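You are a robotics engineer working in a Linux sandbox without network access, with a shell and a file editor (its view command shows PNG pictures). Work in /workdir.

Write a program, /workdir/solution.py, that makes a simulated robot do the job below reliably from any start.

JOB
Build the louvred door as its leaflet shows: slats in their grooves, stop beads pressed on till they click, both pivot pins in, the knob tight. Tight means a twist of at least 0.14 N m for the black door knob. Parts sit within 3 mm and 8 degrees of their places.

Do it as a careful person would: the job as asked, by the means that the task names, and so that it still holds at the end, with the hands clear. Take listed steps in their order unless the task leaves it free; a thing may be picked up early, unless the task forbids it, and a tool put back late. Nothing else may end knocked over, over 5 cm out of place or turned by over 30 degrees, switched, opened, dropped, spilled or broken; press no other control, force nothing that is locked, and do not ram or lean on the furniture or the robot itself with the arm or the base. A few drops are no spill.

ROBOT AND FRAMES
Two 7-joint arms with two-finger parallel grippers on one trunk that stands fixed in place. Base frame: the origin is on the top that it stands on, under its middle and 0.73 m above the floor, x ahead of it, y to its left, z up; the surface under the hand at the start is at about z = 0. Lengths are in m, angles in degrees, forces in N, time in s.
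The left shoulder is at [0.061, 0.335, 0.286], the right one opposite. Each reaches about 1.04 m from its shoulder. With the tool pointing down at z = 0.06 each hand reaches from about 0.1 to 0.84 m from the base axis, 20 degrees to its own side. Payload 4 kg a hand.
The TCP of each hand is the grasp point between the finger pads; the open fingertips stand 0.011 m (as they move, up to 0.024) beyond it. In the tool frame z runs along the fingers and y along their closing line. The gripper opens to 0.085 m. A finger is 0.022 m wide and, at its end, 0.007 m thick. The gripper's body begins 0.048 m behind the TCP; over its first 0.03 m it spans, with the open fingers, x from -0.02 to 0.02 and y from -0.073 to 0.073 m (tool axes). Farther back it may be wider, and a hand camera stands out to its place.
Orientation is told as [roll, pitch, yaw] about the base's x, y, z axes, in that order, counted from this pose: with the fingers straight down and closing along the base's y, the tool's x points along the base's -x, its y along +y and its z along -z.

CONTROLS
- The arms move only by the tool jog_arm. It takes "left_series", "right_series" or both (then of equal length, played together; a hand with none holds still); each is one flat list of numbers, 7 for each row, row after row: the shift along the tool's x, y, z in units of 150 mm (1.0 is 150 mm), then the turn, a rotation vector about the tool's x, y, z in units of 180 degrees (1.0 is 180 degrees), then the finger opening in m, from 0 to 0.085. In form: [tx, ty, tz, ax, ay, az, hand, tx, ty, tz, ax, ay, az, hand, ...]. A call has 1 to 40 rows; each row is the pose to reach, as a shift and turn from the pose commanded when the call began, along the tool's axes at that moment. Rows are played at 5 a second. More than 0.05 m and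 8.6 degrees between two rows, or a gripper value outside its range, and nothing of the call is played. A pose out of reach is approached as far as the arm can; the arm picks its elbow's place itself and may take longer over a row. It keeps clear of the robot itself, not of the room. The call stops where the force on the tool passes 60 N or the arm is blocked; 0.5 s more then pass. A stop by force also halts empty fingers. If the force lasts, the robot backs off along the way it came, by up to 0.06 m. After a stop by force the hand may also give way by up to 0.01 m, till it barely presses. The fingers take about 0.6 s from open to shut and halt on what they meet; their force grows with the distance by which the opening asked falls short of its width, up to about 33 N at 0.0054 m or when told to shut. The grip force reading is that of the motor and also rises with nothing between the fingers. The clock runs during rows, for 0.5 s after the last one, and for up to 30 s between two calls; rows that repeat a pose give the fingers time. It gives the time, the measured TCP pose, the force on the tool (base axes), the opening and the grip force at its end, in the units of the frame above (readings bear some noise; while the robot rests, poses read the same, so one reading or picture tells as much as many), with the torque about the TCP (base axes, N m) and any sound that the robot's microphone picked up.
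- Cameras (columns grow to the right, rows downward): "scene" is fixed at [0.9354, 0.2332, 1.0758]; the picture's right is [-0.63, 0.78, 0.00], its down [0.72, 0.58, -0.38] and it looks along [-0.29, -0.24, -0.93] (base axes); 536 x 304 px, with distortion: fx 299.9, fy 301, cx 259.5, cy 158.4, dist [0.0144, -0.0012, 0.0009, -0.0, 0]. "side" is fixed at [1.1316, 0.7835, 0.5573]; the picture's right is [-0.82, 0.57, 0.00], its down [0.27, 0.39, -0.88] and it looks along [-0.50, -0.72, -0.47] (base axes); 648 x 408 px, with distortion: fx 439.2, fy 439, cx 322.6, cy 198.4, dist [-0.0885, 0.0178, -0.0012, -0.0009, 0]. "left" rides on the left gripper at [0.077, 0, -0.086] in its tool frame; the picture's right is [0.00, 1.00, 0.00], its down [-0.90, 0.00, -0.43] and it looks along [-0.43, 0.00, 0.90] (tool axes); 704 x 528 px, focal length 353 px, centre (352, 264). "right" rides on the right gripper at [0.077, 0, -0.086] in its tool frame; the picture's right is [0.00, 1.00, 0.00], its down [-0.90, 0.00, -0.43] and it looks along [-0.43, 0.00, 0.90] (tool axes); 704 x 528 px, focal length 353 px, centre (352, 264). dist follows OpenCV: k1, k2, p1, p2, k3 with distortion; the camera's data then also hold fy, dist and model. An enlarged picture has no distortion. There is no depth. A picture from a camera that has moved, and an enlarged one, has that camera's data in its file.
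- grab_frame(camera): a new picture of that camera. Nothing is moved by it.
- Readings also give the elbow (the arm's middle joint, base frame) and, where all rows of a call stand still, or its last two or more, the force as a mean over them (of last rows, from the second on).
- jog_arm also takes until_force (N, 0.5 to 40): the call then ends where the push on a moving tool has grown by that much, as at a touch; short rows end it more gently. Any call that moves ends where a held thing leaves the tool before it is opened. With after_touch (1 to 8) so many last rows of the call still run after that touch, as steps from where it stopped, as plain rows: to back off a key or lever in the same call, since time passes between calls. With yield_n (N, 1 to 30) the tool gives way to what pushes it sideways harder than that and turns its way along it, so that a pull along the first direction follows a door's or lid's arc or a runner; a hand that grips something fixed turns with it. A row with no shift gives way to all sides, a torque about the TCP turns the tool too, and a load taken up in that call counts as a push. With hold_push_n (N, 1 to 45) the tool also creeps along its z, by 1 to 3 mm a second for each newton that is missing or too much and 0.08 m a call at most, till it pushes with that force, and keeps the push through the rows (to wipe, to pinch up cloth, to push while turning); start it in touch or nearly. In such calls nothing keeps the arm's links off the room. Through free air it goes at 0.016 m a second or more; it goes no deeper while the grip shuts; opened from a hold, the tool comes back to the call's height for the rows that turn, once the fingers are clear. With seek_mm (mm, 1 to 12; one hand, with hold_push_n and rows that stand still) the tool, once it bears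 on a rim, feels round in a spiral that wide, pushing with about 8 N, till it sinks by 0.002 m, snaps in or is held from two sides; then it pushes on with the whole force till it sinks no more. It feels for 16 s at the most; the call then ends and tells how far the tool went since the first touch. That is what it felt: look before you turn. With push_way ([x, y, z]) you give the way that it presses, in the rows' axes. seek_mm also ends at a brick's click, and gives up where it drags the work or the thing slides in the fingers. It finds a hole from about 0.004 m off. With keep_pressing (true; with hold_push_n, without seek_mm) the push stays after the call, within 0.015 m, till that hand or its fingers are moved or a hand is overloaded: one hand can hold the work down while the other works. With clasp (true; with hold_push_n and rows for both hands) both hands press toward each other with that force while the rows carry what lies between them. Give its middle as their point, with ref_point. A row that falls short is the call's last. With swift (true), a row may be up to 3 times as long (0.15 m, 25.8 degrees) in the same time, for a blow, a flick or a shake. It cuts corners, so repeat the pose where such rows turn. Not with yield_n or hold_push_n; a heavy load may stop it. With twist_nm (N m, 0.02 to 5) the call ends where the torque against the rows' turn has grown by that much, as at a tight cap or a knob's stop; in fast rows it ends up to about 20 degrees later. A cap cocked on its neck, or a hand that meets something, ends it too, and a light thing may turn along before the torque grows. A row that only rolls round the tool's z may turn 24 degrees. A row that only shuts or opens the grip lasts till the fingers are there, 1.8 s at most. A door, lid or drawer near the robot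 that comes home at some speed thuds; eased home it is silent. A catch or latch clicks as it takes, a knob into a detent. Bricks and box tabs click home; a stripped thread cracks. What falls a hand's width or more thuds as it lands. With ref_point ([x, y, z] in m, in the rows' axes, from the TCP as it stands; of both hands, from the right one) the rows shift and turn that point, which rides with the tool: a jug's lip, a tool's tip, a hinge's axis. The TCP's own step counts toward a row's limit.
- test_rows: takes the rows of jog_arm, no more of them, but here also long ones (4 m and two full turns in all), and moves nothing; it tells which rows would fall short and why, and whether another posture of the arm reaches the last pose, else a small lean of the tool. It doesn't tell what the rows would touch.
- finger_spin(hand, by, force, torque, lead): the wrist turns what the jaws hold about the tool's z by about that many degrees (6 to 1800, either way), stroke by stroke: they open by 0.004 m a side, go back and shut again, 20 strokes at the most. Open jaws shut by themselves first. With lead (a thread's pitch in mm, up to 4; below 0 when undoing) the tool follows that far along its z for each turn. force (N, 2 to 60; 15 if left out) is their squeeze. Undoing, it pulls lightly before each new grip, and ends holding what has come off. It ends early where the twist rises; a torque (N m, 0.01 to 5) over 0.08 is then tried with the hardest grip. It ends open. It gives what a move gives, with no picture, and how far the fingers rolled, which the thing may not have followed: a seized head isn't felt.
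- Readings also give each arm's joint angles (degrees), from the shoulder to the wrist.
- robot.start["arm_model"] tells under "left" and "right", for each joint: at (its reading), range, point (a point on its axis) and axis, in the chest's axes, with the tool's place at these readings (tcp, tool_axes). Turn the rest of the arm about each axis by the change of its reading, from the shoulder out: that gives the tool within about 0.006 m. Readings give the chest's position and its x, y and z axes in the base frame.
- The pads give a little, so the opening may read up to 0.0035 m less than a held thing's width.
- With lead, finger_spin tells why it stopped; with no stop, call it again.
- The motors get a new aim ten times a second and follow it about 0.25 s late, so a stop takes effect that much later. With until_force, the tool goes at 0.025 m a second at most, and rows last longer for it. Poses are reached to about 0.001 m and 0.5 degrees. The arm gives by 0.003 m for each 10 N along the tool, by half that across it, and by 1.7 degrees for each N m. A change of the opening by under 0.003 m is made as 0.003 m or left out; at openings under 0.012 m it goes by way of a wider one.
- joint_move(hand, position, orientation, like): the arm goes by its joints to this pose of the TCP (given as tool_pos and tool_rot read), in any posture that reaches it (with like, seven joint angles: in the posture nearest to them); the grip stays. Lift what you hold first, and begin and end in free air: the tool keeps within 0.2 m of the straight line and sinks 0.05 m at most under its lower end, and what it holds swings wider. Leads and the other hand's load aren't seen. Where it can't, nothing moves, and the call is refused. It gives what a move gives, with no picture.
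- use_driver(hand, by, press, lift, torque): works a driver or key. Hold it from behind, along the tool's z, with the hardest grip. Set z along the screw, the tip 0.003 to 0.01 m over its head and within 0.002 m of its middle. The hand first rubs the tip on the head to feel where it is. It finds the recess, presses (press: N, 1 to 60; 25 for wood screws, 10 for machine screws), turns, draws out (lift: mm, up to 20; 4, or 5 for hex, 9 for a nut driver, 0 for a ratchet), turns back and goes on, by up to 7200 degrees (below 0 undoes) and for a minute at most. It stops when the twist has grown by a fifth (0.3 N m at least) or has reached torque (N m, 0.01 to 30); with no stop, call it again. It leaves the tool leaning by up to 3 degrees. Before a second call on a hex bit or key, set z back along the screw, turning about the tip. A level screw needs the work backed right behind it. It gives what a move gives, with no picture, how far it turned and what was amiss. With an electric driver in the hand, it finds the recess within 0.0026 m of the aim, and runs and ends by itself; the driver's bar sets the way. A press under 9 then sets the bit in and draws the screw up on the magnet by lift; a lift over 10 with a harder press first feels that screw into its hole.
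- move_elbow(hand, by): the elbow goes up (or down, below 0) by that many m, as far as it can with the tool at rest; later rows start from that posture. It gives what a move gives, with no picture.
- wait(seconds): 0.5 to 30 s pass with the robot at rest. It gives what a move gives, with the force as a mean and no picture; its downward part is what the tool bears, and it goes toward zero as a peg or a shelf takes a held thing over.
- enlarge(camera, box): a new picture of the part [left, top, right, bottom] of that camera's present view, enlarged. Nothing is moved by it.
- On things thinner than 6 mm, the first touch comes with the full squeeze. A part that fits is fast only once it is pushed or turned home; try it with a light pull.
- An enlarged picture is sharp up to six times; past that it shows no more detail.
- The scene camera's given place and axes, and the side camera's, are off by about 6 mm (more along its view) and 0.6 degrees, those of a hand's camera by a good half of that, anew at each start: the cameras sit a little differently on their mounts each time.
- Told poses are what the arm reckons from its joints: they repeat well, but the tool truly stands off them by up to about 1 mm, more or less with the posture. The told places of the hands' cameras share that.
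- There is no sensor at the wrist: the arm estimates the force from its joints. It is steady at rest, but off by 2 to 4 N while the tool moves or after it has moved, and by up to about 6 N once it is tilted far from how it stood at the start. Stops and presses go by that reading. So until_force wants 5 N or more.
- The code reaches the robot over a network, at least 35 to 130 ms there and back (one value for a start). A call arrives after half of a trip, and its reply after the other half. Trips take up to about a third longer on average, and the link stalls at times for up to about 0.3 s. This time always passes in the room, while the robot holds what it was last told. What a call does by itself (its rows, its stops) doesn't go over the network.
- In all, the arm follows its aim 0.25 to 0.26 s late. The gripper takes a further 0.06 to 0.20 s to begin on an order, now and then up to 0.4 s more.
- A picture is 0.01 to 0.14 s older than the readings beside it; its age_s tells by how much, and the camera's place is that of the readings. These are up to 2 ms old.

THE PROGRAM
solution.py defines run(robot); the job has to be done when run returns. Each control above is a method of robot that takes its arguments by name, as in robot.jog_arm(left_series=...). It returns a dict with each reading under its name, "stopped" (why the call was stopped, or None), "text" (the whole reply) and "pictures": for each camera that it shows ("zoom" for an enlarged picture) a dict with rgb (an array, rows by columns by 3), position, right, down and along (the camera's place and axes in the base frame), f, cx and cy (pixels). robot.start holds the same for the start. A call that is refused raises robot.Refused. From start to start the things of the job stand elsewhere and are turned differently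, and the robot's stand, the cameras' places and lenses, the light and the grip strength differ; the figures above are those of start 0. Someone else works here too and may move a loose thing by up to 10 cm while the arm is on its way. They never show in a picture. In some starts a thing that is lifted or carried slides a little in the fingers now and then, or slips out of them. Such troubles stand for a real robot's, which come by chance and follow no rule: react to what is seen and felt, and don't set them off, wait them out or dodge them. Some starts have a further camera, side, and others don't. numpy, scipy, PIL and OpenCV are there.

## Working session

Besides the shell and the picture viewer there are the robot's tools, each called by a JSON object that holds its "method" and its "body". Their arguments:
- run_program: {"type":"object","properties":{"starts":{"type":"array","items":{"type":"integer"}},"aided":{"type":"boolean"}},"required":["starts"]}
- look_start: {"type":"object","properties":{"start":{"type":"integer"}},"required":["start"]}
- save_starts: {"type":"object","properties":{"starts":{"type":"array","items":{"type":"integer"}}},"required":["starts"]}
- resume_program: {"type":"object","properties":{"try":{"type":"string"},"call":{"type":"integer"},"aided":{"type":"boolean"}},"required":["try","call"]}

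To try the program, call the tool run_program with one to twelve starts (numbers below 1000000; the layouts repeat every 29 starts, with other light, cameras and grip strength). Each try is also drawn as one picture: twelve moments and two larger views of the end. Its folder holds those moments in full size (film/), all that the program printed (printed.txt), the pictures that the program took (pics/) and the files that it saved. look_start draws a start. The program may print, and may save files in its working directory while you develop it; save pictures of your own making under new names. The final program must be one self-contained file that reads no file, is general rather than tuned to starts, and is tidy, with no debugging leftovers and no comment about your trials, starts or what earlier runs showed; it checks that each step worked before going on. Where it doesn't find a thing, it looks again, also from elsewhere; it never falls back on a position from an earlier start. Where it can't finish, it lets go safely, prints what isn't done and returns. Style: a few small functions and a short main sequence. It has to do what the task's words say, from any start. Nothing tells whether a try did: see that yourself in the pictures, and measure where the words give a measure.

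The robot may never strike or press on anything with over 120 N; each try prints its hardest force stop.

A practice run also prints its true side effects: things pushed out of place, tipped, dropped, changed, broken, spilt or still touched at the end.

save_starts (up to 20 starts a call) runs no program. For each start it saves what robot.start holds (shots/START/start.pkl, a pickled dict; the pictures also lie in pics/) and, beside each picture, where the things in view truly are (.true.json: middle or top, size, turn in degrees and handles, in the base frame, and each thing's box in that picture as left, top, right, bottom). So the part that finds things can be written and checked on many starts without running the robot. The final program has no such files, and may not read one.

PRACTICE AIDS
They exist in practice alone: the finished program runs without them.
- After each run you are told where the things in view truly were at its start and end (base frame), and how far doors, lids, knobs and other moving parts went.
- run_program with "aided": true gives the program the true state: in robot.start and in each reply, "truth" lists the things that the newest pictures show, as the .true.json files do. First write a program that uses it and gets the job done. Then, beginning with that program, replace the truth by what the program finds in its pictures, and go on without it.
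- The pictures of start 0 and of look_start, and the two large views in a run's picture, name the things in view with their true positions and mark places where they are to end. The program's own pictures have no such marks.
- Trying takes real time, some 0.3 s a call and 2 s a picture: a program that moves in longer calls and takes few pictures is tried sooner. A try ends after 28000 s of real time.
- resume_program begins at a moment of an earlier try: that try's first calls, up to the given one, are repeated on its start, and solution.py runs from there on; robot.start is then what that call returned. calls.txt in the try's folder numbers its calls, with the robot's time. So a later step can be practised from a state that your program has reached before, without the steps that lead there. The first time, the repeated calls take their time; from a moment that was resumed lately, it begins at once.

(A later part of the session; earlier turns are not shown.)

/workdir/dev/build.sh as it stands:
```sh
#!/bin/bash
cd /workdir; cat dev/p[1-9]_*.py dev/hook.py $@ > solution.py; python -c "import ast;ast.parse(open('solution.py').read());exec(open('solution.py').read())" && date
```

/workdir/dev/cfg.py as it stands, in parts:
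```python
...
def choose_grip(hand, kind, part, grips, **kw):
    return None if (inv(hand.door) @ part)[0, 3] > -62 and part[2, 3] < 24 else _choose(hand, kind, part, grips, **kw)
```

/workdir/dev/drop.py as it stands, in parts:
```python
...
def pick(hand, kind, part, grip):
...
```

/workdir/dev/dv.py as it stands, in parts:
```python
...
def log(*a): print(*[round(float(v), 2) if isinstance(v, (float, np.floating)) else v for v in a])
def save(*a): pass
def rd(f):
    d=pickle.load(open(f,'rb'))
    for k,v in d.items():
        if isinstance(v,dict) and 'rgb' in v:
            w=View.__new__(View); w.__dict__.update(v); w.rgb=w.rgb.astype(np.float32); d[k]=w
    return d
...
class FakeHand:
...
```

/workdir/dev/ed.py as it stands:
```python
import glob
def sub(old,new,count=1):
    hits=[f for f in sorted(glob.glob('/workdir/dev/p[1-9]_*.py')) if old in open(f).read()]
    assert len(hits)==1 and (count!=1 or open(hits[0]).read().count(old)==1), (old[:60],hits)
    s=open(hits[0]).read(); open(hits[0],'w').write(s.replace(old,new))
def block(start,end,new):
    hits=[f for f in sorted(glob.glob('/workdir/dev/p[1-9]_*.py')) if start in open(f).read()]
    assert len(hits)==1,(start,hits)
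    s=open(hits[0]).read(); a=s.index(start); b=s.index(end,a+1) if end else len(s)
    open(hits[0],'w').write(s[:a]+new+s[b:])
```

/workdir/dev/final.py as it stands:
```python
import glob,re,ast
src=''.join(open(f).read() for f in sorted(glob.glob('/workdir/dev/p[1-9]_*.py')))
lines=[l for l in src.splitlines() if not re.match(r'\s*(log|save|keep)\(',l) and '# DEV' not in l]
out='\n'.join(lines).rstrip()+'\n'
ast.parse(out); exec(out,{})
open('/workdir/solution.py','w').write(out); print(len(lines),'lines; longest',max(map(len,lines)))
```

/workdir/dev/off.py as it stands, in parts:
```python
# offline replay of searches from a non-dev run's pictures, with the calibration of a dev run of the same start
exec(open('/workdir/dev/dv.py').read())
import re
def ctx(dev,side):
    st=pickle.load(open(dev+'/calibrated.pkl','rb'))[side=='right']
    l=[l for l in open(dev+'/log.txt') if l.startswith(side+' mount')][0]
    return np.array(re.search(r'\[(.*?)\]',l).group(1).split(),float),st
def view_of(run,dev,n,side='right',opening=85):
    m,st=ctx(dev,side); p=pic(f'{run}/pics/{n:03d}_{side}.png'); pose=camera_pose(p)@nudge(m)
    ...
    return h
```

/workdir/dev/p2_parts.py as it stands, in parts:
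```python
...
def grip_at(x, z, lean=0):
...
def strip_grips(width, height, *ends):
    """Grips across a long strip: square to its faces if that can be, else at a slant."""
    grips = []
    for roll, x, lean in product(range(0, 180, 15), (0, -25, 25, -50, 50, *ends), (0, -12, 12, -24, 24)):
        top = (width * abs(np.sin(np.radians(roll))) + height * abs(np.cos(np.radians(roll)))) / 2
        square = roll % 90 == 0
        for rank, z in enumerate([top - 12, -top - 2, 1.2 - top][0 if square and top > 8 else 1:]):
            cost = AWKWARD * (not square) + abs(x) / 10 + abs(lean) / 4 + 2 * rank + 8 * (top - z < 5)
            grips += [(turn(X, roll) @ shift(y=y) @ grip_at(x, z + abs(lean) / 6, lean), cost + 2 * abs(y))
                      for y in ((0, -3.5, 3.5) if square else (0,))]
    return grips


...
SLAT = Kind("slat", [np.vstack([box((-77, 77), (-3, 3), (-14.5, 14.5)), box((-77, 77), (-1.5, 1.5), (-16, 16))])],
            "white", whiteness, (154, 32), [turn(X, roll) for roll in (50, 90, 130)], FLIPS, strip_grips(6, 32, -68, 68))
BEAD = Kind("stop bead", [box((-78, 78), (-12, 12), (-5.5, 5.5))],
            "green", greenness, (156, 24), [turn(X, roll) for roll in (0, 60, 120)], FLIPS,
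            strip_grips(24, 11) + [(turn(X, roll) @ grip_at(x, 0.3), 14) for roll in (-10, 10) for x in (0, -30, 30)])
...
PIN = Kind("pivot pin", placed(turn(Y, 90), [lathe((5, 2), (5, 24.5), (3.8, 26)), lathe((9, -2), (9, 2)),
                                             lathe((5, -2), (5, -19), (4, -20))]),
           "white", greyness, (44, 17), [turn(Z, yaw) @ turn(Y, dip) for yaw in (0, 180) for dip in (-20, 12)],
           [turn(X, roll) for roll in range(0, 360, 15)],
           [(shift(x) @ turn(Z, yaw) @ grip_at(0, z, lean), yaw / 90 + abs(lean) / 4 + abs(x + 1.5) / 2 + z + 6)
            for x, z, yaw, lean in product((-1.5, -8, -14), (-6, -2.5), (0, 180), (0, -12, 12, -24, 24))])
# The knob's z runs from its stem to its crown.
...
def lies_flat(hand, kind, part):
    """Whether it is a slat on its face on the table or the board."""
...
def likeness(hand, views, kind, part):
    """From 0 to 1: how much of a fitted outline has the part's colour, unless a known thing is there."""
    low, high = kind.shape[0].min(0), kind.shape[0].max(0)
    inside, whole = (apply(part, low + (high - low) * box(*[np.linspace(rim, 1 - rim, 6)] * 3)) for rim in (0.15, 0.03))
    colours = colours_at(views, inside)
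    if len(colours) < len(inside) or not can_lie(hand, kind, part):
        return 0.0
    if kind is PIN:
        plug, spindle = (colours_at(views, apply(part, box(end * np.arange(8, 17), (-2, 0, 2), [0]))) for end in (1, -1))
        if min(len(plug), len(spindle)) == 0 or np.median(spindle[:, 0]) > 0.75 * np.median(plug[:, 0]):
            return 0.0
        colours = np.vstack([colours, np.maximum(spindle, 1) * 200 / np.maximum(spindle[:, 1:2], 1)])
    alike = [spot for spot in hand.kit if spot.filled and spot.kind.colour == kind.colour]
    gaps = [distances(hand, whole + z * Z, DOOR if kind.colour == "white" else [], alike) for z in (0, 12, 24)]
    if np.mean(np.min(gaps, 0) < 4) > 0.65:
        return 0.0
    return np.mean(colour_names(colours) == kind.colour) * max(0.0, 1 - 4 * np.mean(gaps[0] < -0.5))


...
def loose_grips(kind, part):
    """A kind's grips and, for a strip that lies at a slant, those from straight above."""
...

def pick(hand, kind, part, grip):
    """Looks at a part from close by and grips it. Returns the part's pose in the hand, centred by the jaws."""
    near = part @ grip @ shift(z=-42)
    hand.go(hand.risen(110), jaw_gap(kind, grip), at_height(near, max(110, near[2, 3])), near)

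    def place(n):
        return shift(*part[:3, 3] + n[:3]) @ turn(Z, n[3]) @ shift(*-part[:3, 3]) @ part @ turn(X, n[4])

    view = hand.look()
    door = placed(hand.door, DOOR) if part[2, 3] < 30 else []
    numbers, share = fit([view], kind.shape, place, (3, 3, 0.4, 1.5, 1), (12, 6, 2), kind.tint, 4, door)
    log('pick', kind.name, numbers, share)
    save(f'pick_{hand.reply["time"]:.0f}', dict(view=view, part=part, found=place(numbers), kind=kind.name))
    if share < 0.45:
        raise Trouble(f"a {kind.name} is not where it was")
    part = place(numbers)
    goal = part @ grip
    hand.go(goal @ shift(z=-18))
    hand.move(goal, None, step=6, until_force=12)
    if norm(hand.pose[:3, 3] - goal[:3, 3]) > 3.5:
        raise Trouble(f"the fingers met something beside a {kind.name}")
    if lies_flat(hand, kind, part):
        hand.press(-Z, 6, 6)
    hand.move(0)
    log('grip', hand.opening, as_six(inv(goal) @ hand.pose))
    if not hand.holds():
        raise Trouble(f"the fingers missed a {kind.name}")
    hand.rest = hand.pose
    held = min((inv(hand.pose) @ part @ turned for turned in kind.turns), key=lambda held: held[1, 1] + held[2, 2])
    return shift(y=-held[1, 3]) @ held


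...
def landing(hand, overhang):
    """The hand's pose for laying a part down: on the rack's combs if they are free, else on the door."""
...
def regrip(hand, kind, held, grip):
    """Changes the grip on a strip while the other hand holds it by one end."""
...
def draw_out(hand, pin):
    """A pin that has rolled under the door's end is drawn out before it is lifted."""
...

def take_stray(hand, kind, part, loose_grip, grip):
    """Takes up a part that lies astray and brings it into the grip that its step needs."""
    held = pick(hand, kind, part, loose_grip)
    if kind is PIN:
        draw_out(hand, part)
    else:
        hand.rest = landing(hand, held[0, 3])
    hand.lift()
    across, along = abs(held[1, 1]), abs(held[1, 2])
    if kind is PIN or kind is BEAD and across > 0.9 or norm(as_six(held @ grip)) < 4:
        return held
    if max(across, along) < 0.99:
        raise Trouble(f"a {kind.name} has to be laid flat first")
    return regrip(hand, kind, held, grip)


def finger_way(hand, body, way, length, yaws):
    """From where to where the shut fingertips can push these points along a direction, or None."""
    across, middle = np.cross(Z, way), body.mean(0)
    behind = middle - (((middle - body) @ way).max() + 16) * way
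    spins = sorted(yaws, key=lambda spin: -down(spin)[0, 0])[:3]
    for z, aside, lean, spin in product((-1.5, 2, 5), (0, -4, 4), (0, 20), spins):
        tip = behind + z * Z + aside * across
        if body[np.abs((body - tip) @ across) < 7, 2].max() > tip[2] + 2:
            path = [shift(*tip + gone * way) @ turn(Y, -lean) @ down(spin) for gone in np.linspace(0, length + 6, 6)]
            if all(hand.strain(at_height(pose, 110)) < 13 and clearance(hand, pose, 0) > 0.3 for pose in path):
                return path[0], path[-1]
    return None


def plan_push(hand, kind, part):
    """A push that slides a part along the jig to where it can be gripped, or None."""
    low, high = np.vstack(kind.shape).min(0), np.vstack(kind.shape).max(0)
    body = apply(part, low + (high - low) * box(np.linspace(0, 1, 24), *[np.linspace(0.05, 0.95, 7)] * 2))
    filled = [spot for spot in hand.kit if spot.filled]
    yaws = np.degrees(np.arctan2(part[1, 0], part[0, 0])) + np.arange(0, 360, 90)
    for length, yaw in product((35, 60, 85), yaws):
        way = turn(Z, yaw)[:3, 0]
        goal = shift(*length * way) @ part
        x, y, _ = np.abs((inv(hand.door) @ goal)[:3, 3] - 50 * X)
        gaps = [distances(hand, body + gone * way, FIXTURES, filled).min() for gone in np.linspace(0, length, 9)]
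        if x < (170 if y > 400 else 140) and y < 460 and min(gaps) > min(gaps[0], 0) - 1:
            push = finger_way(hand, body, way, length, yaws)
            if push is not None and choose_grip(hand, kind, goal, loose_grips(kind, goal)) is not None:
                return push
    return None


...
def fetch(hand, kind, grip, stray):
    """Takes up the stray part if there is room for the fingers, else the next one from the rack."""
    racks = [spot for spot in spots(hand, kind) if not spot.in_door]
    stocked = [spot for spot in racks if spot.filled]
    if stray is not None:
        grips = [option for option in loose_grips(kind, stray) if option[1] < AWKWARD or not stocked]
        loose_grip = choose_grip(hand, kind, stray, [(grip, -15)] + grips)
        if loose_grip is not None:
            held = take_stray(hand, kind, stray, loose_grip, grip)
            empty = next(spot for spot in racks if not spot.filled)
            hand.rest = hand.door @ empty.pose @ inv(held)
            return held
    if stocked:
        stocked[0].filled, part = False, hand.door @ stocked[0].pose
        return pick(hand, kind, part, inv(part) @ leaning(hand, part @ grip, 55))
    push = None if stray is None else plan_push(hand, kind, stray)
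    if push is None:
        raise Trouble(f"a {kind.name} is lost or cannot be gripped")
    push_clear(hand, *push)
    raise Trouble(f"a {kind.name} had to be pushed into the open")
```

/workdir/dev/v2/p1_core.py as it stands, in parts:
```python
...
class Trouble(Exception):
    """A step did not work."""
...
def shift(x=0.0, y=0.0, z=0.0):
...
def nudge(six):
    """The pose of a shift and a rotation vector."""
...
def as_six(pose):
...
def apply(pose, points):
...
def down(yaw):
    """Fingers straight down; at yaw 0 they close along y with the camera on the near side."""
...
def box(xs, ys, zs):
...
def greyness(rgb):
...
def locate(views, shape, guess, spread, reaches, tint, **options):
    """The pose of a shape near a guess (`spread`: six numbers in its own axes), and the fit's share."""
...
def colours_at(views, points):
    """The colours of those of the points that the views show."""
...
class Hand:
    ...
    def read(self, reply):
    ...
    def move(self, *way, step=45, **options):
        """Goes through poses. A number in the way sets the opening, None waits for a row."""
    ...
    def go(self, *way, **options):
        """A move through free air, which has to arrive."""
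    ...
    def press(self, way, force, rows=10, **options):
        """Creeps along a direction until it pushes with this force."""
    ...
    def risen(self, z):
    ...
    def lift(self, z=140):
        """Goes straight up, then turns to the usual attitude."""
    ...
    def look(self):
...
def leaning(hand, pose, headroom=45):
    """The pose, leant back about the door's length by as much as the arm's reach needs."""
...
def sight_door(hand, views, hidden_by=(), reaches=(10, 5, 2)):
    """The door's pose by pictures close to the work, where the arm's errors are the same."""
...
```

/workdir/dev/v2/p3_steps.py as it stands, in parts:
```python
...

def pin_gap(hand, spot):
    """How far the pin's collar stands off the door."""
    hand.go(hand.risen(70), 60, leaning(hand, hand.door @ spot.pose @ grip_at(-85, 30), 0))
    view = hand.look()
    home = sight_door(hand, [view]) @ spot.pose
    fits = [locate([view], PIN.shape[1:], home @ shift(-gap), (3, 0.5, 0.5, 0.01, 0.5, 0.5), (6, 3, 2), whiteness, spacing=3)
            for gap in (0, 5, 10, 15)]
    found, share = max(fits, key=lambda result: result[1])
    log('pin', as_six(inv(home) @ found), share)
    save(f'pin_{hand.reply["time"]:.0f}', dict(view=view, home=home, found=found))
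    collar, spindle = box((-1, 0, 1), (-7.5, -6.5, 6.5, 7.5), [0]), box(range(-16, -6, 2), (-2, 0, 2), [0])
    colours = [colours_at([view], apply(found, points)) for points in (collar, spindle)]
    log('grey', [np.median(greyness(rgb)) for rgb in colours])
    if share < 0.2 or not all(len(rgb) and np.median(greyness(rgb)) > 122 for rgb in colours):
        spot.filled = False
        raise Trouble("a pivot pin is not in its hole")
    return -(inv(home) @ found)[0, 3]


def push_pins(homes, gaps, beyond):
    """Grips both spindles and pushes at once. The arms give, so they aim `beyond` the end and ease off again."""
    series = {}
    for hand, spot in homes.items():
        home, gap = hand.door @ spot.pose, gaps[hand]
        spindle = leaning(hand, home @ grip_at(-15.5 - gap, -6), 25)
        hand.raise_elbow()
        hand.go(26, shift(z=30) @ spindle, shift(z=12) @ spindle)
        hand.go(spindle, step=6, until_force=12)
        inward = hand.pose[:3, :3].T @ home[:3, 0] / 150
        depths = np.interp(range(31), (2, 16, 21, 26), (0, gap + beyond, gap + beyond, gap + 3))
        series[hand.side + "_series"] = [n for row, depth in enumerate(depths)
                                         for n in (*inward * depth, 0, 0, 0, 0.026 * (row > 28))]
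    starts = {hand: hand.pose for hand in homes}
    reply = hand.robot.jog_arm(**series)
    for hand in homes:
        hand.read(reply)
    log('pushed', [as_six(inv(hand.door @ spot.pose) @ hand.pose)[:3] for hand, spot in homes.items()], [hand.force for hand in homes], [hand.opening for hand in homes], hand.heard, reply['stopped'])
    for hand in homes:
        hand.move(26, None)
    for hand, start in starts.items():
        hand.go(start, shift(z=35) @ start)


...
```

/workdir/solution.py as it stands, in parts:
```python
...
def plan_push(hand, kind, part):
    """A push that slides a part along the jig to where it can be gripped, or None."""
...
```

View /workdir/m.png

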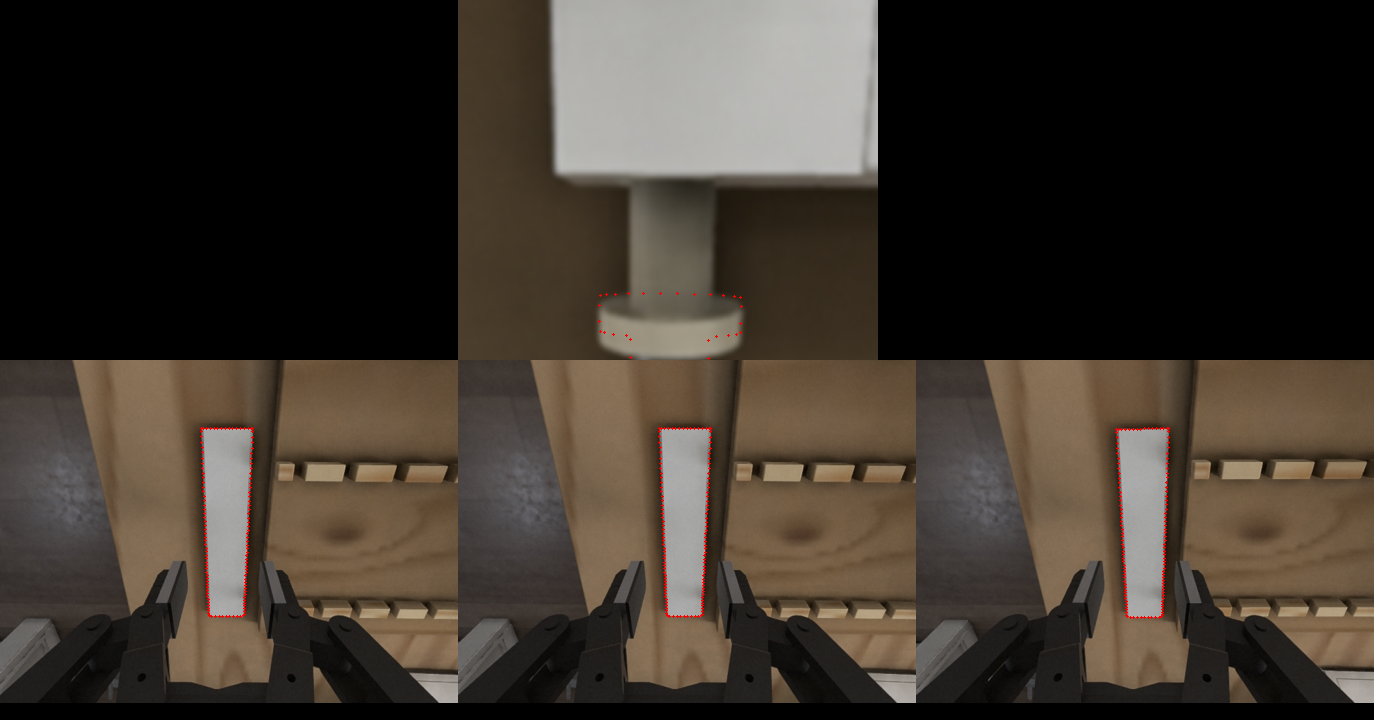

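```bash
cd /workdir; grep -v "^swing\|^door\|^elbow\|^park\|^==" runs/043_start7/log.txt | grep -B5 -m2 "met something beside a pivot" | sed -e 's/  */ /g' | cut -c1-130; python - <<'E'
exec(open('dev/ed.py').read())
sub("key=lambda held: held[1, 1] + held[2, 2])","key=lambda held: held[1, 1] + 2 * held[2, 2])")
sub('''    if norm(hand.pose[:3, 3] - goal[:3, 3]) > 3.5:
        raise Trouble(f"the fingers met something beside a {kind.name}")
    if lies_flat(hand, kind, part):
        hand.press(-Z, 6, 6)
''','''    if lies_flat(hand, kind, part):
        hand.press(-Z, 6, 6)
        if hand.pose[2, 3] > goal[2, 3] + 2:    # a finger stands on its edge
            hand.move(hand.grip + 6, None)
            hand.press(-Z, 6, 8)
    elif norm(hand.pose[:3, 3] - goal[:3, 3]) > 3.5:
        raise Trouble(f"the fingers met something beside a {kind.name}")
''')
block('def pin_gap','def push_pins','''def looks_like_pin(view, pin):
    """Whether collar and spindle are both greyer than the wood below."""
    collar, spindle = box((-1, 0, 1), (-7.5, -6.5, 6.5, 7.5), [0]), box(range(-16, -6, 2), (-2, 0, 2), [0])
    colours = [colours_at([view], apply(pin, points)) for points in (collar, spindle)]
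    return all(len(rgb) and np.median(greyness(rgb)) > 122 for rgb in colours)


def pin_gap(hand, spot):
    """How far the pin's collar stands off the door."""
    hand.go(hand.risen(70), 60, leaning(hand, hand.door @ spot.pose @ grip_at(-85, 30), 0))
    view = hand.look()
    home = sight_door(hand, [view]) @ spot.pose
    fits = [locate([view], PIN.shape[1:], home @ shift(-gap), (3, 0.5, 0.5, 0.01, 0.5, 0.5), (6, 3, 2), whiteness, spacing=3)
            for gap in range(0, 19, 3)]
    found, share = max([result for result in fits if looks_like_pin(view, result[0])],
                       key=lambda result: result[1], default=(home, 0))
    log('pin', as_six(inv(home) @ found), share)
    save(f'pin_{hand.reply["time"]:.0f}', dict(view=view, home=home, found=found))
    if share < 0.2:
        spot.filled = False
        raise Trouble("a pivot pin is not in its hole")
    return -(inv(home) @ found)[0, 3]


''')
sub('''        for rank, z in enumerate([top - 12, -top - 2, 1.2 - top][0 if square and top > 8 else 1:]):''',
'''        depths = [top - 12] * bool(square and top > 8) + [-top - 2, 1.2 - top]
        for rank, z in enumerate(depths + [4.5 - top, 7.5 - top] * (not square and min(width, height) > 8)):''')
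sub('''            for x, z, yaw, lean in product((-1.5, -8, -14), (-6, -2.5), (0, 180), (0, -12, 12, -24, 24))])''',
'''            for x, z, yaw, lean in product((-1.5, -8, -14, 16, 26), (-6, -2.5), (0, 180), (0, -12, 12, -24, 24))])''')
sub("yaw / 90 + abs(lean) / 4 + abs(x + 1.5) / 2 + z + 6)","AWKWARD * (x > 0) + yaw / 90 + abs(lean) / 4 + abs(x + 1.5) / 2 + z + 6)")
block('def take_stray','def finger_way','''def take_stray(hand, kind, part, loose_grip, grip):
    """Takes up a part that lies astray and brings it into the grip that its step needs."""
    held = pick(hand, kind, part, loose_grip)
    if kind is PIN:
        draw_out(hand, part)
    hand.rest = landing(hand, held[0, 3])
    hand.lift()
    across, along = abs(held[1, 1]), abs(held[1, 2])
    if kind is PIN and loose_grip[0, 3] < 0 or kind is BEAD and across > 0.9 or norm(as_six(held @ grip)) < 4:
        return held
    if kind is PIN or max(across, along) < 0.99:
        raise Trouble(f"a {kind.name} has to be laid down for a better grip")
    return regrip(hand, kind, held, grip)


''')
sub("push = None if stray is None else plan_push","push = None if stray is None or kind is PIN else plan_push")
sub('''"""A push that slides a part along''','''"""A push that slides a strip along''')
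sub("low, high = np.vstack(kind.shape).min(0), np.vstack(kind.shape).max(0)","low, high = kind.shape[0].min(0), kind.shape[0].max(0)")
E
cat > dev/t38.py <<'E'
exec(open('/workdir/dev/off.py').read())
def H(xd,yd,side):
    h=FakeHand(dict(door=shift(xd,yd),side=side,filled=[]))
    for s in h.kit: s.filled=s.in_door and s.kind is SLAT
    return h
def show(h,k,six):
    p=h.door@nudge(six); g=choose_grip(h,k,p,loose_grips(k,p))
    print(k.name,six,None if g is None else (as_six(g)[:3].round(),as_six(inv(h.door)@p@g@inv(down(180))).round()))
show(H(585,10,'right'),BEAD,[199.4,-120.7,22.9,-16.8,18.3,-83.73])
for six in ([123,-343.5,22,8.4,10.5,-58.94],[121.7,-346.8,21.1,2.6,12.7,-52],[113.8,-338.1,21.6,2.9,13,-50]): show(H(585,-90,'right'),PIN,six)
# pin gap: old versus new on saved pictures
n=0
for f in sorted(glob.glob('runs/043_*/pin_*.pkl')+glob.glob('runs/03[68]_*/pin_*.pkl')+glob.glob('runs/026_start60/pin_*.pkl')):
    d=rd(f); v,home=d['view'],d['home']
    fits=[locate([v],PIN.shape[1:],home@shift(-gap),(3,.5,.5,.01,.5,.5),(6,3,2),whiteness,spacing=3) for gap in range(0,19,3)]
    found,share=max([r for r in fits if looks_like_pin(v,r[0])],key=lambda r:r[1],default=(home,0))
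    o,g=-(inv(home)@d['found'])[0,3],-(inv(home)@found)[0,3]; n+=1
    if abs(o-g)>.5 or share<.3: print(f[5:-4],round(o,1),looks_like_pin(v,d['found']),round(g,1),round(share,2))
print(n)
E
python dev/t38.py; grep "^search stop" runs/043_start10/log.txt | tail -2
```

```text
grip 17.7 [ 0.43 -0. -0.05 0.01 -0. 0.06]
DROPPED pivot pin 60 13
dropped; trying again
search pivot pin 100 300 [ 71.66 -345.88 22.4 11.88 7. -92.9 ] 0.83
pick pivot pin [ 0.2 0.17 0.11 -0.04 -0.04] 0.66
the fingers met something beside a pivot pin; trying again
search pivot pin 100 300 [ 71.83 -346.04 21.72 6.63 12.3 -92.5 ] 0.76
pick pivot pin [ 0.12 0.4 0.33 0.14 -0.05] 0.69
 ! right 1922.4 ["stopped in row 5 (right hand): the force on the tool changed by as much as was asked; the commanded pose now lie
the fingers met something beside a pivot pin; trying again
stop bead [199.4, -120.7, 22.9, -16.8, 18.3, -83.73] (array([ 0.,  1., -1.]), array([ 200., -121.,   22.,   16.,    6.,  -84.]))
pivot pin [123, -343.5, 22, 8.4, 10.5, -58.94] (array([26.,  0., -2.]), array([ 136., -365.,   14.,    2.,   -0.,  -59.]))
pivot pin [121.7, -346.8, 21.1, 2.6, 12.7, -52] (array([16.,  0., -2.]), array([ 131., -359.,   15.,   -3.,    2.,  -52.]))
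pivot pin [113.8, -338.1, 21.6, 2.9, 13, -50] None
026_start60/pin_559 1.0 False -0.0 0
026_start60/pin_599 0.9 False 0.0 0
026_start60/pin_624 0.5 False 19.2 0.45
036_start125/pin_633 10.9 True 9.4 0.57
043_start10/pin_1911 0.8 False -0.0 0
043_start10/pin_2227 0.8 False -0.0 0
043_start10/pin_2535 0.8 False -0.0 0
043_start10/pin_3142 0.7 False -0.0 0
043_start10/pin_3456 0.4 False -0.0 0
043_start10/pin_3767 0.6 False -0.0 0
043_start13/pin_2145 1.3 False 14.2 0.33
043_start13/pin_2668 -0.0 False 17.5 0.33
043_start13/pin_3460 14.9 True 13.0 0.56
043_start13/pin_3464 -0.0 False 16.9 0.31
043_start13/pin_4251 0.8 False 17.1 0.33
043_start13/pin_5502 15.4 True 13.2 0.64
043_start13/pin_5507 3.0 False 14.8 0.17
043_start7/pin_2079 0.6 False -0.0 0
166
search stop bead 130 180 [ 183.88 -124.38   25.48   -1.24   -0.58   87.72] 1.16
search stop bead 130 180 [ 184.17 -319.16   25.46   -0.49   -1.36   88.3 ] 1.16
```

```bash
cd /workdir; python - <<'E'
exec(open('dev/ed.py').read())
block('''    hand.go(goal @ shift(z=-18))
    hand.move(goal''','''    hand.move(0)
    log('grip''','''    lower_around(hand, kind, part, goal)
''')
sub('''def pick(hand, kind''','''def lower_around(hand, kind, part, goal):
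    """Lowers the open fingers on both sides of a part; beside a flat slat they feel for the ground."""
    for opening in (hand.grip, hand.grip - 6):
        hand.go(opening, goal @ shift(z=-18))
        hand.move(goal, None, step=6, until_force=12)
        if lies_flat(hand, kind, part):
            hand.press(-Z, 6, 6)
            if hand.pose[2, 3] > goal[2, 3] + 2:    # a finger stands on the slat's edge
                hand.move(opening + 6, None)
                hand.press(-Z, 6, 8)
            return
        if norm(hand.pose[:3, 3] - goal[:3, 3]) < 3.5:
            return
    raise Trouble(f"the fingers met something beside a {kind.name}")


def pick(hand, kind''')
E
grep -v "^swing\|^door\|^elbow\|^park\|^==\|^pegs\|^dropped" runs/043_start10/log.txt | grep -B7 -m1 "a stop bead is lost" | sed -e 's/  */ /g' | cut -c1-130;  grep -A12 "def pick" dev/p2_parts.py | head -3; sed -n '/^def pick(/,/^def see_held/p' dev/p2_parts.py | tail -16
```

```text
pick stop bead [-0.14 -0.39 -0.14 0.03 0.68] 0.99
grip 23.9 [ 0.05 -0.09 -0.67 0.22 -0.1 0.11]
held stop bead [-0.56 -0.12 0.11 -0.22 -0.07 -0.03] 0.99 23.9
light [ 0.21 0.68 2.01 0.05 -0.16 0.02] [-0.2 -0.1 6.2] 
pressed [ 0.55 0.21 -1.9 -0.15 -0.26 0.02] [-7.7 7.1 29.2] heard: snap
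lies [ 0.15 -1.07 0.13 0.52 -0.45 -0.06] 1.0 True 
search stop bead 130 180 [207.21 122.84 20.98 -16.39 16.4 -87.28] 0.95
a stop bead is lost or cannot be gripped; trying again
def pick(hand, kind, part, grip):
    """Looks at a part from close by and grips it. Returns the part's pose in the hand, centred by the jaws."""
    near = part @ grip @ shift(z=-42)
    save(f'pick_{hand.reply["time"]:.0f}', dict(view=view, part=part, found=place(numbers), kind=kind.name))
    if share < 0.45:
        raise Trouble(f"a {kind.name} is not where it was")
    part = place(numbers)
    goal = part @ grip
    lower_around(hand, kind, part, goal)
    hand.move(0)
    log('grip', hand.opening, as_six(inv(goal) @ hand.pose))
    if not hand.holds():
        raise Trouble(f"the fingers missed a {kind.name}")
    hand.rest = hand.pose
    held = min((inv(hand.pose) @ part @ turned for turned in kind.turns), key=lambda held: held[1, 1] + 2 * held[2, 2])
    return shift(y=-held[1, 3]) @ held


def see_held(hand, kind, held, spread):
```

```bash
cd /workdir; cat > dev/t39.py <<'E'
exec(open('/workdir/dev/t38.py').read().split("show(H(585,10")[0])
h=H(585,-90,'left'); six=[207.21,122.84,20.98,-16.39,16.4,-87.28]; show(h,BEAD,six)
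print(plan_push(h,BEAD,h.door@nudge(six)))
for g,c in PIN.grips[::7]:
    held=min((inv(g)@t for t in PIN.turns),key=lambda held: held[1,1]+2*held[2,2]); assert norm(held-inv(g))<1e-6
E
python dev/t39.py; python dev/final.py; cp solution.py dev/final_v4.py; dev/build.sh
```

```text
stop bead [207.21, 122.84, 20.98, -16.39, 16.4, -87.28] (array([-0., -0.,  1.]), array([207., 123.,  22., -26.,  11.,  88.]))
None
1366 lines; longest 132
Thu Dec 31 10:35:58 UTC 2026
```

{"method": "run_program", "body": {"starts": [174,177,180,182,187,191,194,198]}}

```text
start 174: the program ran to its end; ended at 890 s after 448 calls; force stops 0; side effects: none; picture: runs/044_start174/film.png
truly, at the start (base frame, m): white louvre slat middle [0.555, -0.196, 0.028], turned -180.0 degrees; white louvre slat middle [0.555, -0.226, 0.028], turned -180.0 degrees; white louvre slat middle [0.555, -0.256, 0.028], turned -180.0 degrees; white louvre slat middle [0.555, -0.286, 0.028], turned -180.0 degrees; white louvre slat middle [0.555, -0.316, 0.028], turned -180.0 degrees; white louvre slat middle [0.555, -0.346, 0.028], turned -180.0 degrees; white louvre slat middle [0.555, 0.316, 0.028], turned -180.0 degrees; white louvre slat middle [0.555, 0.346, 0.028], turned -180.0 degrees; white louvre slat middle [0.555, 0.376, 0.028], turned -180.0 degrees; white louvre slat middle [0.555, 0.406, 0.028], turned -180.0 degrees; white louvre slat middle [0.555, 0.436, 0.028], turned -180.0 degrees; white louvre slat middle [0.555, 0.466, 0.028], turned -180.0 degrees; pivot pin middle [0.691, -0.274, 0.029], turned 0.0 degrees; pivot pin middle [0.691, 0.394, 0.029], turned 180.0 degrees; green stop bead middle [0.765, -0.26, 0.025], turned 90.0 degrees; green stop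 bead middle [0.765, -0.065, 0.025], turned 90.0 degrees
truly, at the end (base frame, m): white louvre slat middle [0.585, -0.097, 0.043], turned 90.0 degrees; white louvre slat middle [0.586, -0.073, 0.043], turned 90.0 degrees; white louvre slat middle [0.586, -0.049, 0.043], turned 90.0 degrees; white louvre slat middle [0.585, -0.025, 0.043], turned 90.0 degrees; white louvre slat middle [0.586, -0.001, 0.043], turned 90.0 degrees; white louvre slat middle [0.586, 0.023, 0.043], turned 90.0 degrees; white louvre slat middle [0.586, 0.095, 0.043], turned 90.0 degrees; white louvre slat middle [0.585, 0.119, 0.043], turned 90.0 degrees; white louvre slat middle [0.586, 0.143, 0.043], turned 90.0 degrees; white louvre slat middle [0.585, 0.167, 0.043], turned 90.0 degrees; white louvre slat middle [0.585, 0.191, 0.043], turned 90.0 degrees; white louvre slat middle [0.585, 0.215, 0.043], turned 90.0 degrees; pivot pin middle [0.676, -0.148, 0.043], turned -12.0 degrees; pivot pin middle [0.676, 0.267, 0.043], turned -168.0 degrees; green stop bead middle [0.668, -0.037, 0.066], turned 90.0 degrees; green stop bead middle [0.502, -0.037, 0.066], turned 90.0 degrees
The door is built.

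start 177: the program ran to its end; ended at 1192 s after 581 calls; force stops 0; side effects: none; picture: runs/044_start177/film.png
truly, at the start (base frame, m): white louvre slat middle [0.555, -0.296, 0.028], turned 180.0 degrees; white louvre slat middle [0.555, -0.326, 0.028], turned 180.0 degrees; white louvre slat middle [0.555, -0.356, 0.028], turned 180.0 degrees; white louvre slat middle [0.555, -0.386, 0.028], turned 180.0 degrees; white louvre slat middle [0.555, -0.416, 0.028], turned 180.0 degrees; white louvre slat middle [0.555, -0.446, 0.028], turned 180.0 degrees; white louvre slat middle [0.555, 0.216, 0.028], turned 180.0 degrees; white louvre slat middle [0.555, 0.246, 0.028], turned 180.0 degrees; white louvre slat middle [0.555, 0.276, 0.028], turned 180.0 degrees; white louvre slat middle [0.555, 0.306, 0.028], turned 180.0 degrees; white louvre slat middle [0.555, 0.336, 0.028], turned 180.0 degrees; white louvre slat middle [0.555, 0.366, 0.028], turned 180.0 degrees; pivot pin middle [0.691, -0.374, 0.029], turned 0.0 degrees; pivot pin middle [0.691, 0.294, 0.029], turned 180.0 degrees; green stop bead middle [0.765, -0.36, 0.025], turned 90.0 degrees; green stop bead middle [0.765, -0.165, 0.025], turned 90.0 degrees
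truly, at the end (base frame, m): white louvre slat middle [0.586, -0.197, 0.043], turned 90.0 degrees; white louvre slat middle [0.585, -0.173, 0.043], turned 90.0 degrees; white louvre slat middle [0.586, -0.149, 0.043], turned 90.0 degrees; white louvre slat middle [0.585, -0.125, 0.043], turned 90.0 degrees; white louvre slat middle [0.586, -0.101, 0.043], turned 90.0 degrees; white louvre slat middle [0.585, -0.077, 0.043], turned 90.0 degrees; white louvre slat middle [0.585, -0.005, 0.043], turned 90.0 degrees; white louvre slat middle [0.585, 0.019, 0.043], turned 90.0 degrees; white louvre slat middle [0.586, 0.043, 0.043], turned 90.0 degrees; white louvre slat middle [0.586, 0.067, 0.043], turned 90.0 degrees; white louvre slat middle [0.586, 0.091, 0.043], turned 90.0 degrees; white louvre slat middle [0.586, 0.115, 0.043], turned 90.0 degrees; pivot pin middle [0.675, -0.248, 0.043], turned -12.0 degrees; pivot pin middle [0.676, 0.167, 0.043], turned -168.0 degrees; green stop bead middle [0.668, -0.136, 0.066], turned 90.0 degrees; green stop bead middle [0.502, -0.136, 0.066], turned 90.0 degrees
The door is built.

start 180: the program ran to its end; ended at 959 s after 463 calls; force stops 0; side effects: none; picture: runs/044_start180/film.png
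truly, at the start (base frame, m): white louvre slat middle [0.605, -0.296, 0.028], turned -178.0 degrees; white louvre slat middle [0.605, -0.326, 0.028], turned -178.0 degrees; white louvre slat middle [0.605, -0.356, 0.028], turned -178.0 degrees; white louvre slat middle [0.605, -0.386, 0.028], turned -178.0 degrees; white louvre slat middle [0.605, -0.416, 0.028], turned -178.0 degrees; white louvre slat middle [0.605, -0.446, 0.028], turned -178.0 degrees; white louvre slat middle [0.605, 0.216, 0.028], turned -178.0 degrees; white louvre slat middle [0.605, 0.246, 0.028], turned -178.0 degrees; white louvre slat middle [0.605, 0.276, 0.028], turned -178.0 degrees; white louvre slat middle [0.605, 0.306, 0.028], turned -178.0 degrees; white louvre slat middle [0.605, 0.336, 0.028], turned -178.0 degrees; white louvre slat middle [0.605, 0.366, 0.028], turned -178.0 degrees; pivot pin middle [0.741, -0.374, 0.029], turned 0.0 degrees; pivot pin middle [0.741, 0.294, 0.029], turned 180.0 degrees; green stop bead middle [0.815, -0.36, 0.025], turned 90.0 degrees; green stop bead middle [0.815, -0.165, 0.025], turned 90.0 degrees
truly, at the end (base frame, m): white louvre slat middle [0.635, -0.197, 0.043], turned 90.0 degrees; white louvre slat middle [0.635, -0.173, 0.043], turned 90.0 degrees; white louvre slat middle [0.635, -0.149, 0.043], turned 90.0 degrees; white louvre slat middle [0.636, -0.125, 0.043], turned 90.0 degrees; white louvre slat middle [0.635, -0.101, 0.043], turned 90.0 degrees; white louvre slat middle [0.636, -0.077, 0.043], turned 90.0 degrees; white louvre slat middle [0.635, -0.005, 0.043], turned 90.0 degrees; white louvre slat middle [0.635, 0.019, 0.043], turned 90.0 degrees; white louvre slat middle [0.636, 0.043, 0.043], turned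 90.0 degrees; white louvre slat middle [0.636, 0.067, 0.043], turned 90.0 degrees; white louvre slat middle [0.636, 0.091, 0.043], turned 90.0 degrees; white louvre slat middle [0.636, 0.115, 0.043], turned 90.0 degrees; pivot pin middle [0.726, -0.248, 0.043], turned -11.0 degrees; pivot pin middle [0.727, 0.167, 0.043], turned -169.0 degrees; green stop bead middle [0.718, -0.137, 0.066], turned 90.0 degrees; green stop bead middle [0.552, -0.136, 0.066], turned 90.0 degrees
The door is built.

start 182: the program ran to its end; ended at 870 s after 433 calls; force stops 0; side effects: none; picture: runs/044_start182/film.png
truly, at the start (base frame, m): white louvre slat middle [0.555, -0.246, 0.028], turned 180.0 degrees; white louvre slat middle [0.555, -0.276, 0.028], turned 180.0 degrees; white louvre slat middle [0.555, -0.306, 0.028], turned 180.0 degrees; white louvre slat middle [0.555, -0.336, 0.028], turned 180.0 degrees; white louvre slat middle [0.555, -0.366, 0.028], turned 180.0 degrees; white louvre slat middle [0.555, -0.396, 0.028], turned 180.0 degrees; white louvre slat middle [0.555, 0.266, 0.028], turned 180.0 degrees; white louvre slat middle [0.555, 0.296, 0.028], turned 180.0 degrees; white louvre slat middle [0.555, 0.326, 0.028], turned 180.0 degrees; white louvre slat middle [0.555, 0.356, 0.028], turned 180.0 degrees; white louvre slat middle [0.555, 0.386, 0.028], turned 180.0 degrees; white louvre slat middle [0.555, 0.416, 0.028], turned 180.0 degrees; pivot pin middle [0.691, -0.324, 0.029], turned 0.0 degrees; pivot pin middle [0.691, 0.344, 0.029], turned 180.0 degrees; green stop bead middle [0.765, -0.31, 0.025], turned 90.0 degrees; green stop bead middle [0.765, -0.115, 0.025], turned 90.0 degrees
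truly, at the end (base frame, m): white louvre slat middle [0.584, -0.145, 0.043], turned 90.0 degrees; white louvre slat middle [0.585, -0.121, 0.043], turned 90.0 degrees; white louvre slat middle [0.585, -0.097, 0.043], turned 90.0 degrees; white louvre slat middle [0.585, -0.073, 0.043], turned 90.0 degrees; white louvre slat middle [0.584, -0.049, 0.043], turned 90.0 degrees; white louvre slat middle [0.585, -0.025, 0.043], turned 90.0 degrees; white louvre slat middle [0.585, 0.047, 0.043], turned 90.0 degrees; white louvre slat middle [0.585, 0.071, 0.043], turned 90.0 degrees; white louvre slat middle [0.584, 0.095, 0.043], turned 90.0 degrees; white louvre slat middle [0.584, 0.119, 0.043], turned 90.0 degrees; white louvre slat middle [0.584, 0.143, 0.043], turned 90.0 degrees; white louvre slat middle [0.584, 0.167, 0.043], turned 90.0 degrees; pivot pin middle [0.675, -0.197, 0.043], turned -10.0 degrees; pivot pin middle [0.675, 0.218, 0.043], turned -170.0 degrees; green stop bead middle [0.667, -0.085, 0.066], turned 90.0 degrees; green stop bead middle [0.501, -0.085, 0.066], turned 90.0 degrees
The door is built.

start 187: the program ran to its end; ended at 979 s after 447 calls; force stops 0; side effects: none; picture: runs/044_start187/film.png
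truly, at the start (base frame, m): white louvre slat middle [0.505, -0.296, 0.028], turned -180.0 degrees; white louvre slat middle [0.505, -0.326, 0.028], turned -180.0 degrees; white louvre slat middle [0.505, -0.356, 0.028], turned -180.0 degrees; white louvre slat middle [0.505, -0.386, 0.028], turned -180.0 degrees; white louvre slat middle [0.505, -0.416, 0.028], turned -180.0 degrees; white louvre slat middle [0.505, -0.446, 0.028], turned -180.0 degrees; white louvre slat middle [0.505, 0.216, 0.028], turned -180.0 degrees; white louvre slat middle [0.505, 0.246, 0.028], turned -180.0 degrees; white louvre slat middle [0.505, 0.276, 0.028], turned -180.0 degrees; white louvre slat middle [0.505, 0.306, 0.028], turned -180.0 degrees; white louvre slat middle [0.505, 0.336, 0.028], turned -180.0 degrees; white louvre slat middle [0.505, 0.366, 0.028], turned -180.0 degrees; pivot pin middle [0.641, -0.374, 0.029], turned 0.0 degrees; pivot pin middle [0.641, 0.294, 0.029], turned 180.0 degrees; green stop bead middle [0.715, -0.36, 0.025], turned 90.0 degrees; green stop bead middle [0.715, -0.165, 0.025], turned 90.0 degrees
truly, at the end (base frame, m): white louvre slat middle [0.536, -0.196, 0.043], turned 90.0 degrees; white louvre slat middle [0.536, -0.172, 0.043], turned 90.0 degrees; white louvre slat middle [0.537, -0.148, 0.043], turned 90.0 degrees; white louvre slat middle [0.536, -0.124, 0.043], turned 90.0 degrees; white louvre slat middle [0.536, -0.1, 0.043], turned 90.0 degrees; white louvre slat middle [0.537, -0.076, 0.043], turned 90.0 degrees; white louvre slat middle [0.536, -0.004, 0.043], turned 90.0 degrees; white louvre slat middle [0.536, 0.02, 0.043], turned 90.0 degrees; white louvre slat middle [0.536, 0.044, 0.043], turned 90.0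 degrees; white louvre slat middle [0.536, 0.068, 0.043], turned 90.0 degrees; white louvre slat middle [0.536, 0.092, 0.043], turned 90.0 degrees; white louvre slat middle [0.535, 0.116, 0.043], turned 90.0 degrees; pivot pin middle [0.627, -0.247, 0.043], turned -9.0 degrees; pivot pin middle [0.626, 0.168, 0.043], turned -169.0 degrees; green stop bead middle [0.619, -0.136, 0.066], turned 90.0 degrees; green stop bead middle [0.453, -0.136, 0.066], turned 90.0 degrees
The door is built.

start 191: the program ran to its end; ended at 936 s after 449 calls; force stops 0; side effects: none; picture: runs/044_start191/film.png
truly, at the start (base frame, m): white louvre slat middle [0.555, -0.296, 0.028], turned -180.0 degrees; white louvre slat middle [0.555, -0.326, 0.028], turned -180.0 degrees; white louvre slat middle [0.555, -0.356, 0.028], turned -180.0 degrees; white louvre slat middle [0.555, -0.386, 0.028], turned -180.0 degrees; white louvre slat middle [0.555, -0.416, 0.028], turned -180.0 degrees; white louvre slat middle [0.555, -0.446, 0.028], turned -180.0 degrees; white louvre slat middle [0.555, 0.216, 0.028], turned -180.0 degrees; white louvre slat middle [0.555, 0.246, 0.028], turned -180.0 degrees; white louvre slat middle [0.555, 0.276, 0.028], turned -180.0 degrees; white louvre slat middle [0.555, 0.306, 0.028], turned -180.0 degrees; white louvre slat middle [0.555, 0.336, 0.028], turned -180.0 degrees; white louvre slat middle [0.555, 0.366, 0.028], turned -180.0 degrees; pivot pin middle [0.691, -0.374, 0.029], turned 0.0 degrees; pivot pin middle [0.691, 0.294, 0.029], turned 180.0 degrees; green stop bead middle [0.765, -0.36, 0.025], turned 90.0 degrees; green stop bead middle [0.765, -0.165, 0.025], turned 90.0 degrees
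truly, at the end (base frame, m): white louvre slat middle [0.585, -0.195, 0.043], turned 90.0 degrees; white louvre slat middle [0.585, -0.171, 0.043], turned 90.0 degrees; white louvre slat middle [0.585, -0.147, 0.043], turned 90.0 degrees; white louvre slat middle [0.585, -0.123, 0.043], turned 90.0 degrees; white louvre slat middle [0.585, -0.099, 0.043], turned 90.0 degrees; white louvre slat middle [0.586, -0.075, 0.043], turned 90.0 degrees; white louvre slat middle [0.585, -0.003, 0.043], turned 90.0 degrees; white louvre slat middle [0.586, 0.021, 0.043], turned 90.0 degrees; white louvre slat middle [0.586, 0.045, 0.043], turned 90.0 degrees; white louvre slat middle [0.586, 0.069, 0.043], turned 90.0 degrees; white louvre slat middle [0.586, 0.093, 0.043], turned 90.0 degrees; white louvre slat middle [0.586, 0.117, 0.043], turned 90.0 degrees; pivot pin middle [0.676, -0.247, 0.043], turned -12.0 degrees; pivot pin middle [0.676, 0.168, 0.043], turned -169.0 degrees; green stop bead middle [0.668, -0.135, 0.066], turned 90.0 degrees; green stop bead middle [0.502, -0.135, 0.066], turned 90.0 degrees
The door is built.

start 194: the program ran to its end; ended at 867 s after 419 calls; force stops 0; side effects: none; picture: runs/044_start194/film.png
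truly, at the start (base frame, m): white louvre slat middle [0.555, -0.246, 0.028], turned -180.0 degrees; white louvre slat middle [0.555, -0.276, 0.028], turned -180.0 degrees; white louvre slat middle [0.555, -0.306, 0.028], turned -180.0 degrees; white louvre slat middle [0.555, -0.336, 0.028], turned -180.0 degrees; white louvre slat middle [0.555, -0.366, 0.028], turned -180.0 degrees; white louvre slat middle [0.555, -0.396, 0.028], turned -180.0 degrees; white louvre slat middle [0.555, 0.266, 0.028], turned -180.0 degrees; white louvre slat middle [0.555, 0.296, 0.028], turned -180.0 degrees; white louvre slat middle [0.555, 0.326, 0.028], turned -180.0 degrees; white louvre slat middle [0.555, 0.356, 0.028], turned -180.0 degrees; white louvre slat middle [0.555, 0.386, 0.028], turned -180.0 degrees; white louvre slat middle [0.555, 0.416, 0.028], turned -180.0 degrees; pivot pin middle [0.691, -0.324, 0.029], turned 0.0 degrees; pivot pin middle [0.691, 0.344, 0.029], turned 180.0 degrees; green stop bead middle [0.765, -0.31, 0.025], turned 90.0 degrees; green stop bead middle [0.765, -0.115, 0.025], turned 90.0 degrees
truly, at the end (base frame, m): white louvre slat middle [0.585, -0.147, 0.043], turned 90.0 degrees; white louvre slat middle [0.585, -0.123, 0.043], turned 90.0 degrees; white louvre slat middle [0.585, -0.099, 0.043], turned 90.0 degrees; white louvre slat middle [0.584, -0.075, 0.043], turned 90.0 degrees; white louvre slat middle [0.585, -0.051, 0.043], turned 90.0 degrees; white louvre slat middle [0.585, -0.027, 0.043], turned 90.0 degrees; white louvre slat middle [0.585, 0.045, 0.043], turned 90.0 degrees; white louvre slat middle [0.585, 0.069, 0.043], turned 90.0 degrees; white louvre slat middle [0.585, 0.093, 0.043], turned 90.0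 degrees; white louvre slat middle [0.585, 0.117, 0.043], turned 90.0 degrees; white louvre slat middle [0.585, 0.141, 0.043], turned 90.0 degrees; white louvre slat middle [0.585, 0.165, 0.043], turned 90.0 degrees; pivot pin middle [0.675, -0.198, 0.043], turned -11.0 degrees; pivot pin middle [0.675, 0.217, 0.043], turned -167.0 degrees; green stop bead middle [0.668, -0.086, 0.066], turned 90.0 degrees; green stop bead middle [0.502, -0.086, 0.066], turned 90.0 degrees
The door is built.

start 198: the program ran to its end; ended at 966 s after 470 calls; force stops 0; side effects: none; picture: runs/044_start198/film.png
truly, at the start (base frame, m): white louvre slat middle [0.505, -0.246, 0.028], turned 180.0 degrees; white louvre slat middle [0.505, -0.276, 0.028], turned 180.0 degrees; white louvre slat middle [0.505, -0.306, 0.028], turned 180.0 degrees; white louvre slat middle [0.505, -0.336, 0.028], turned 180.0 degrees; white louvre slat middle [0.505, -0.366, 0.028], turned 180.0 degrees; white louvre slat middle [0.505, -0.396, 0.028], turned 180.0 degrees; white louvre slat middle [0.505, 0.266, 0.028], turned 180.0 degrees; white louvre slat middle [0.505, 0.296, 0.028], turned 180.0 degrees; white louvre slat middle [0.505, 0.326, 0.028], turned 180.0 degrees; white louvre slat middle [0.505, 0.356, 0.028], turned 180.0 degrees; white louvre slat middle [0.505, 0.386, 0.028], turned 180.0 degrees; white louvre slat middle [0.505, 0.416, 0.028], turned 180.0 degrees; pivot pin middle [0.641, -0.324, 0.029], turned 0.0 degrees; pivot pin middle [0.641, 0.344, 0.029], turned 180.0 degrees; green stop bead middle [0.715, -0.31, 0.025], turned 90.0 degrees; green stop bead middle [0.715, -0.115, 0.025], turned 90.0 degrees
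truly, at the end (base frame, m): white louvre slat middle [0.536, -0.146, 0.043], turned 90.0 degrees; white louvre slat middle [0.536, -0.122, 0.043], turned 90.0 degrees; white louvre slat middle [0.535, -0.098, 0.043], turned 90.0 degrees; white louvre slat middle [0.536, -0.074, 0.043], turned 90.0 degrees; white louvre slat middle [0.536, -0.05, 0.043], turned 90.0 degrees; white louvre slat middle [0.536, -0.026, 0.043], turned 90.0 degrees; white louvre slat middle [0.536, 0.046, 0.043], turned 90.0 degrees; white louvre slat middle [0.537, 0.07, 0.043], turned 90.0 degrees; white louvre slat middle [0.536, 0.094, 0.043], turned 90.0 degrees; white louvre slat middle [0.536, 0.118, 0.043], turned 90.0 degrees; white louvre slat middle [0.536, 0.142, 0.043], turned 90.0 degrees; white louvre slat middle [0.536, 0.166, 0.043], turned 90.0 degrees; pivot pin middle [0.626, -0.197, 0.043], turned -13.0 degrees; pivot pin middle [0.627, 0.218, 0.043], turned -168.0 degrees; green stop bead middle [0.619, -0.085, 0.066], turned 90.0 degrees; green stop bead middle [0.453, -0.085, 0.066], turned 90.0 degrees
The door is built.
```

```bash
cd /workdir; for r in runs/044_start*; do echo "# $r leant:$(grep -c 'leant on' $r/log.txt) thud:$(grep -c thud $r/log.txt)"; grep "Not fin\|trying again" $r/log.txt | sed 's/.*the held thing left.*/slip-out/' | cut -c1-70 | uniq -c; done
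```

```text
# runs/044_start174 leant:1 thud:0
# runs/044_start177 leant:0 thud:1
      1 slip-out
      1 a slat slid in the fingers; trying again
      3 slip-out
# runs/044_start180 leant:0 thud:0
# runs/044_start182 leant:0 thud:0
# runs/044_start187 leant:0 thud:0
# runs/044_start191 leant:0 thud:0
      1 slip-out
# runs/044_start194 leant:0 thud:0
# runs/044_start198 leant:0 thud:0
      1 a slat slid in the fingers; trying again
```

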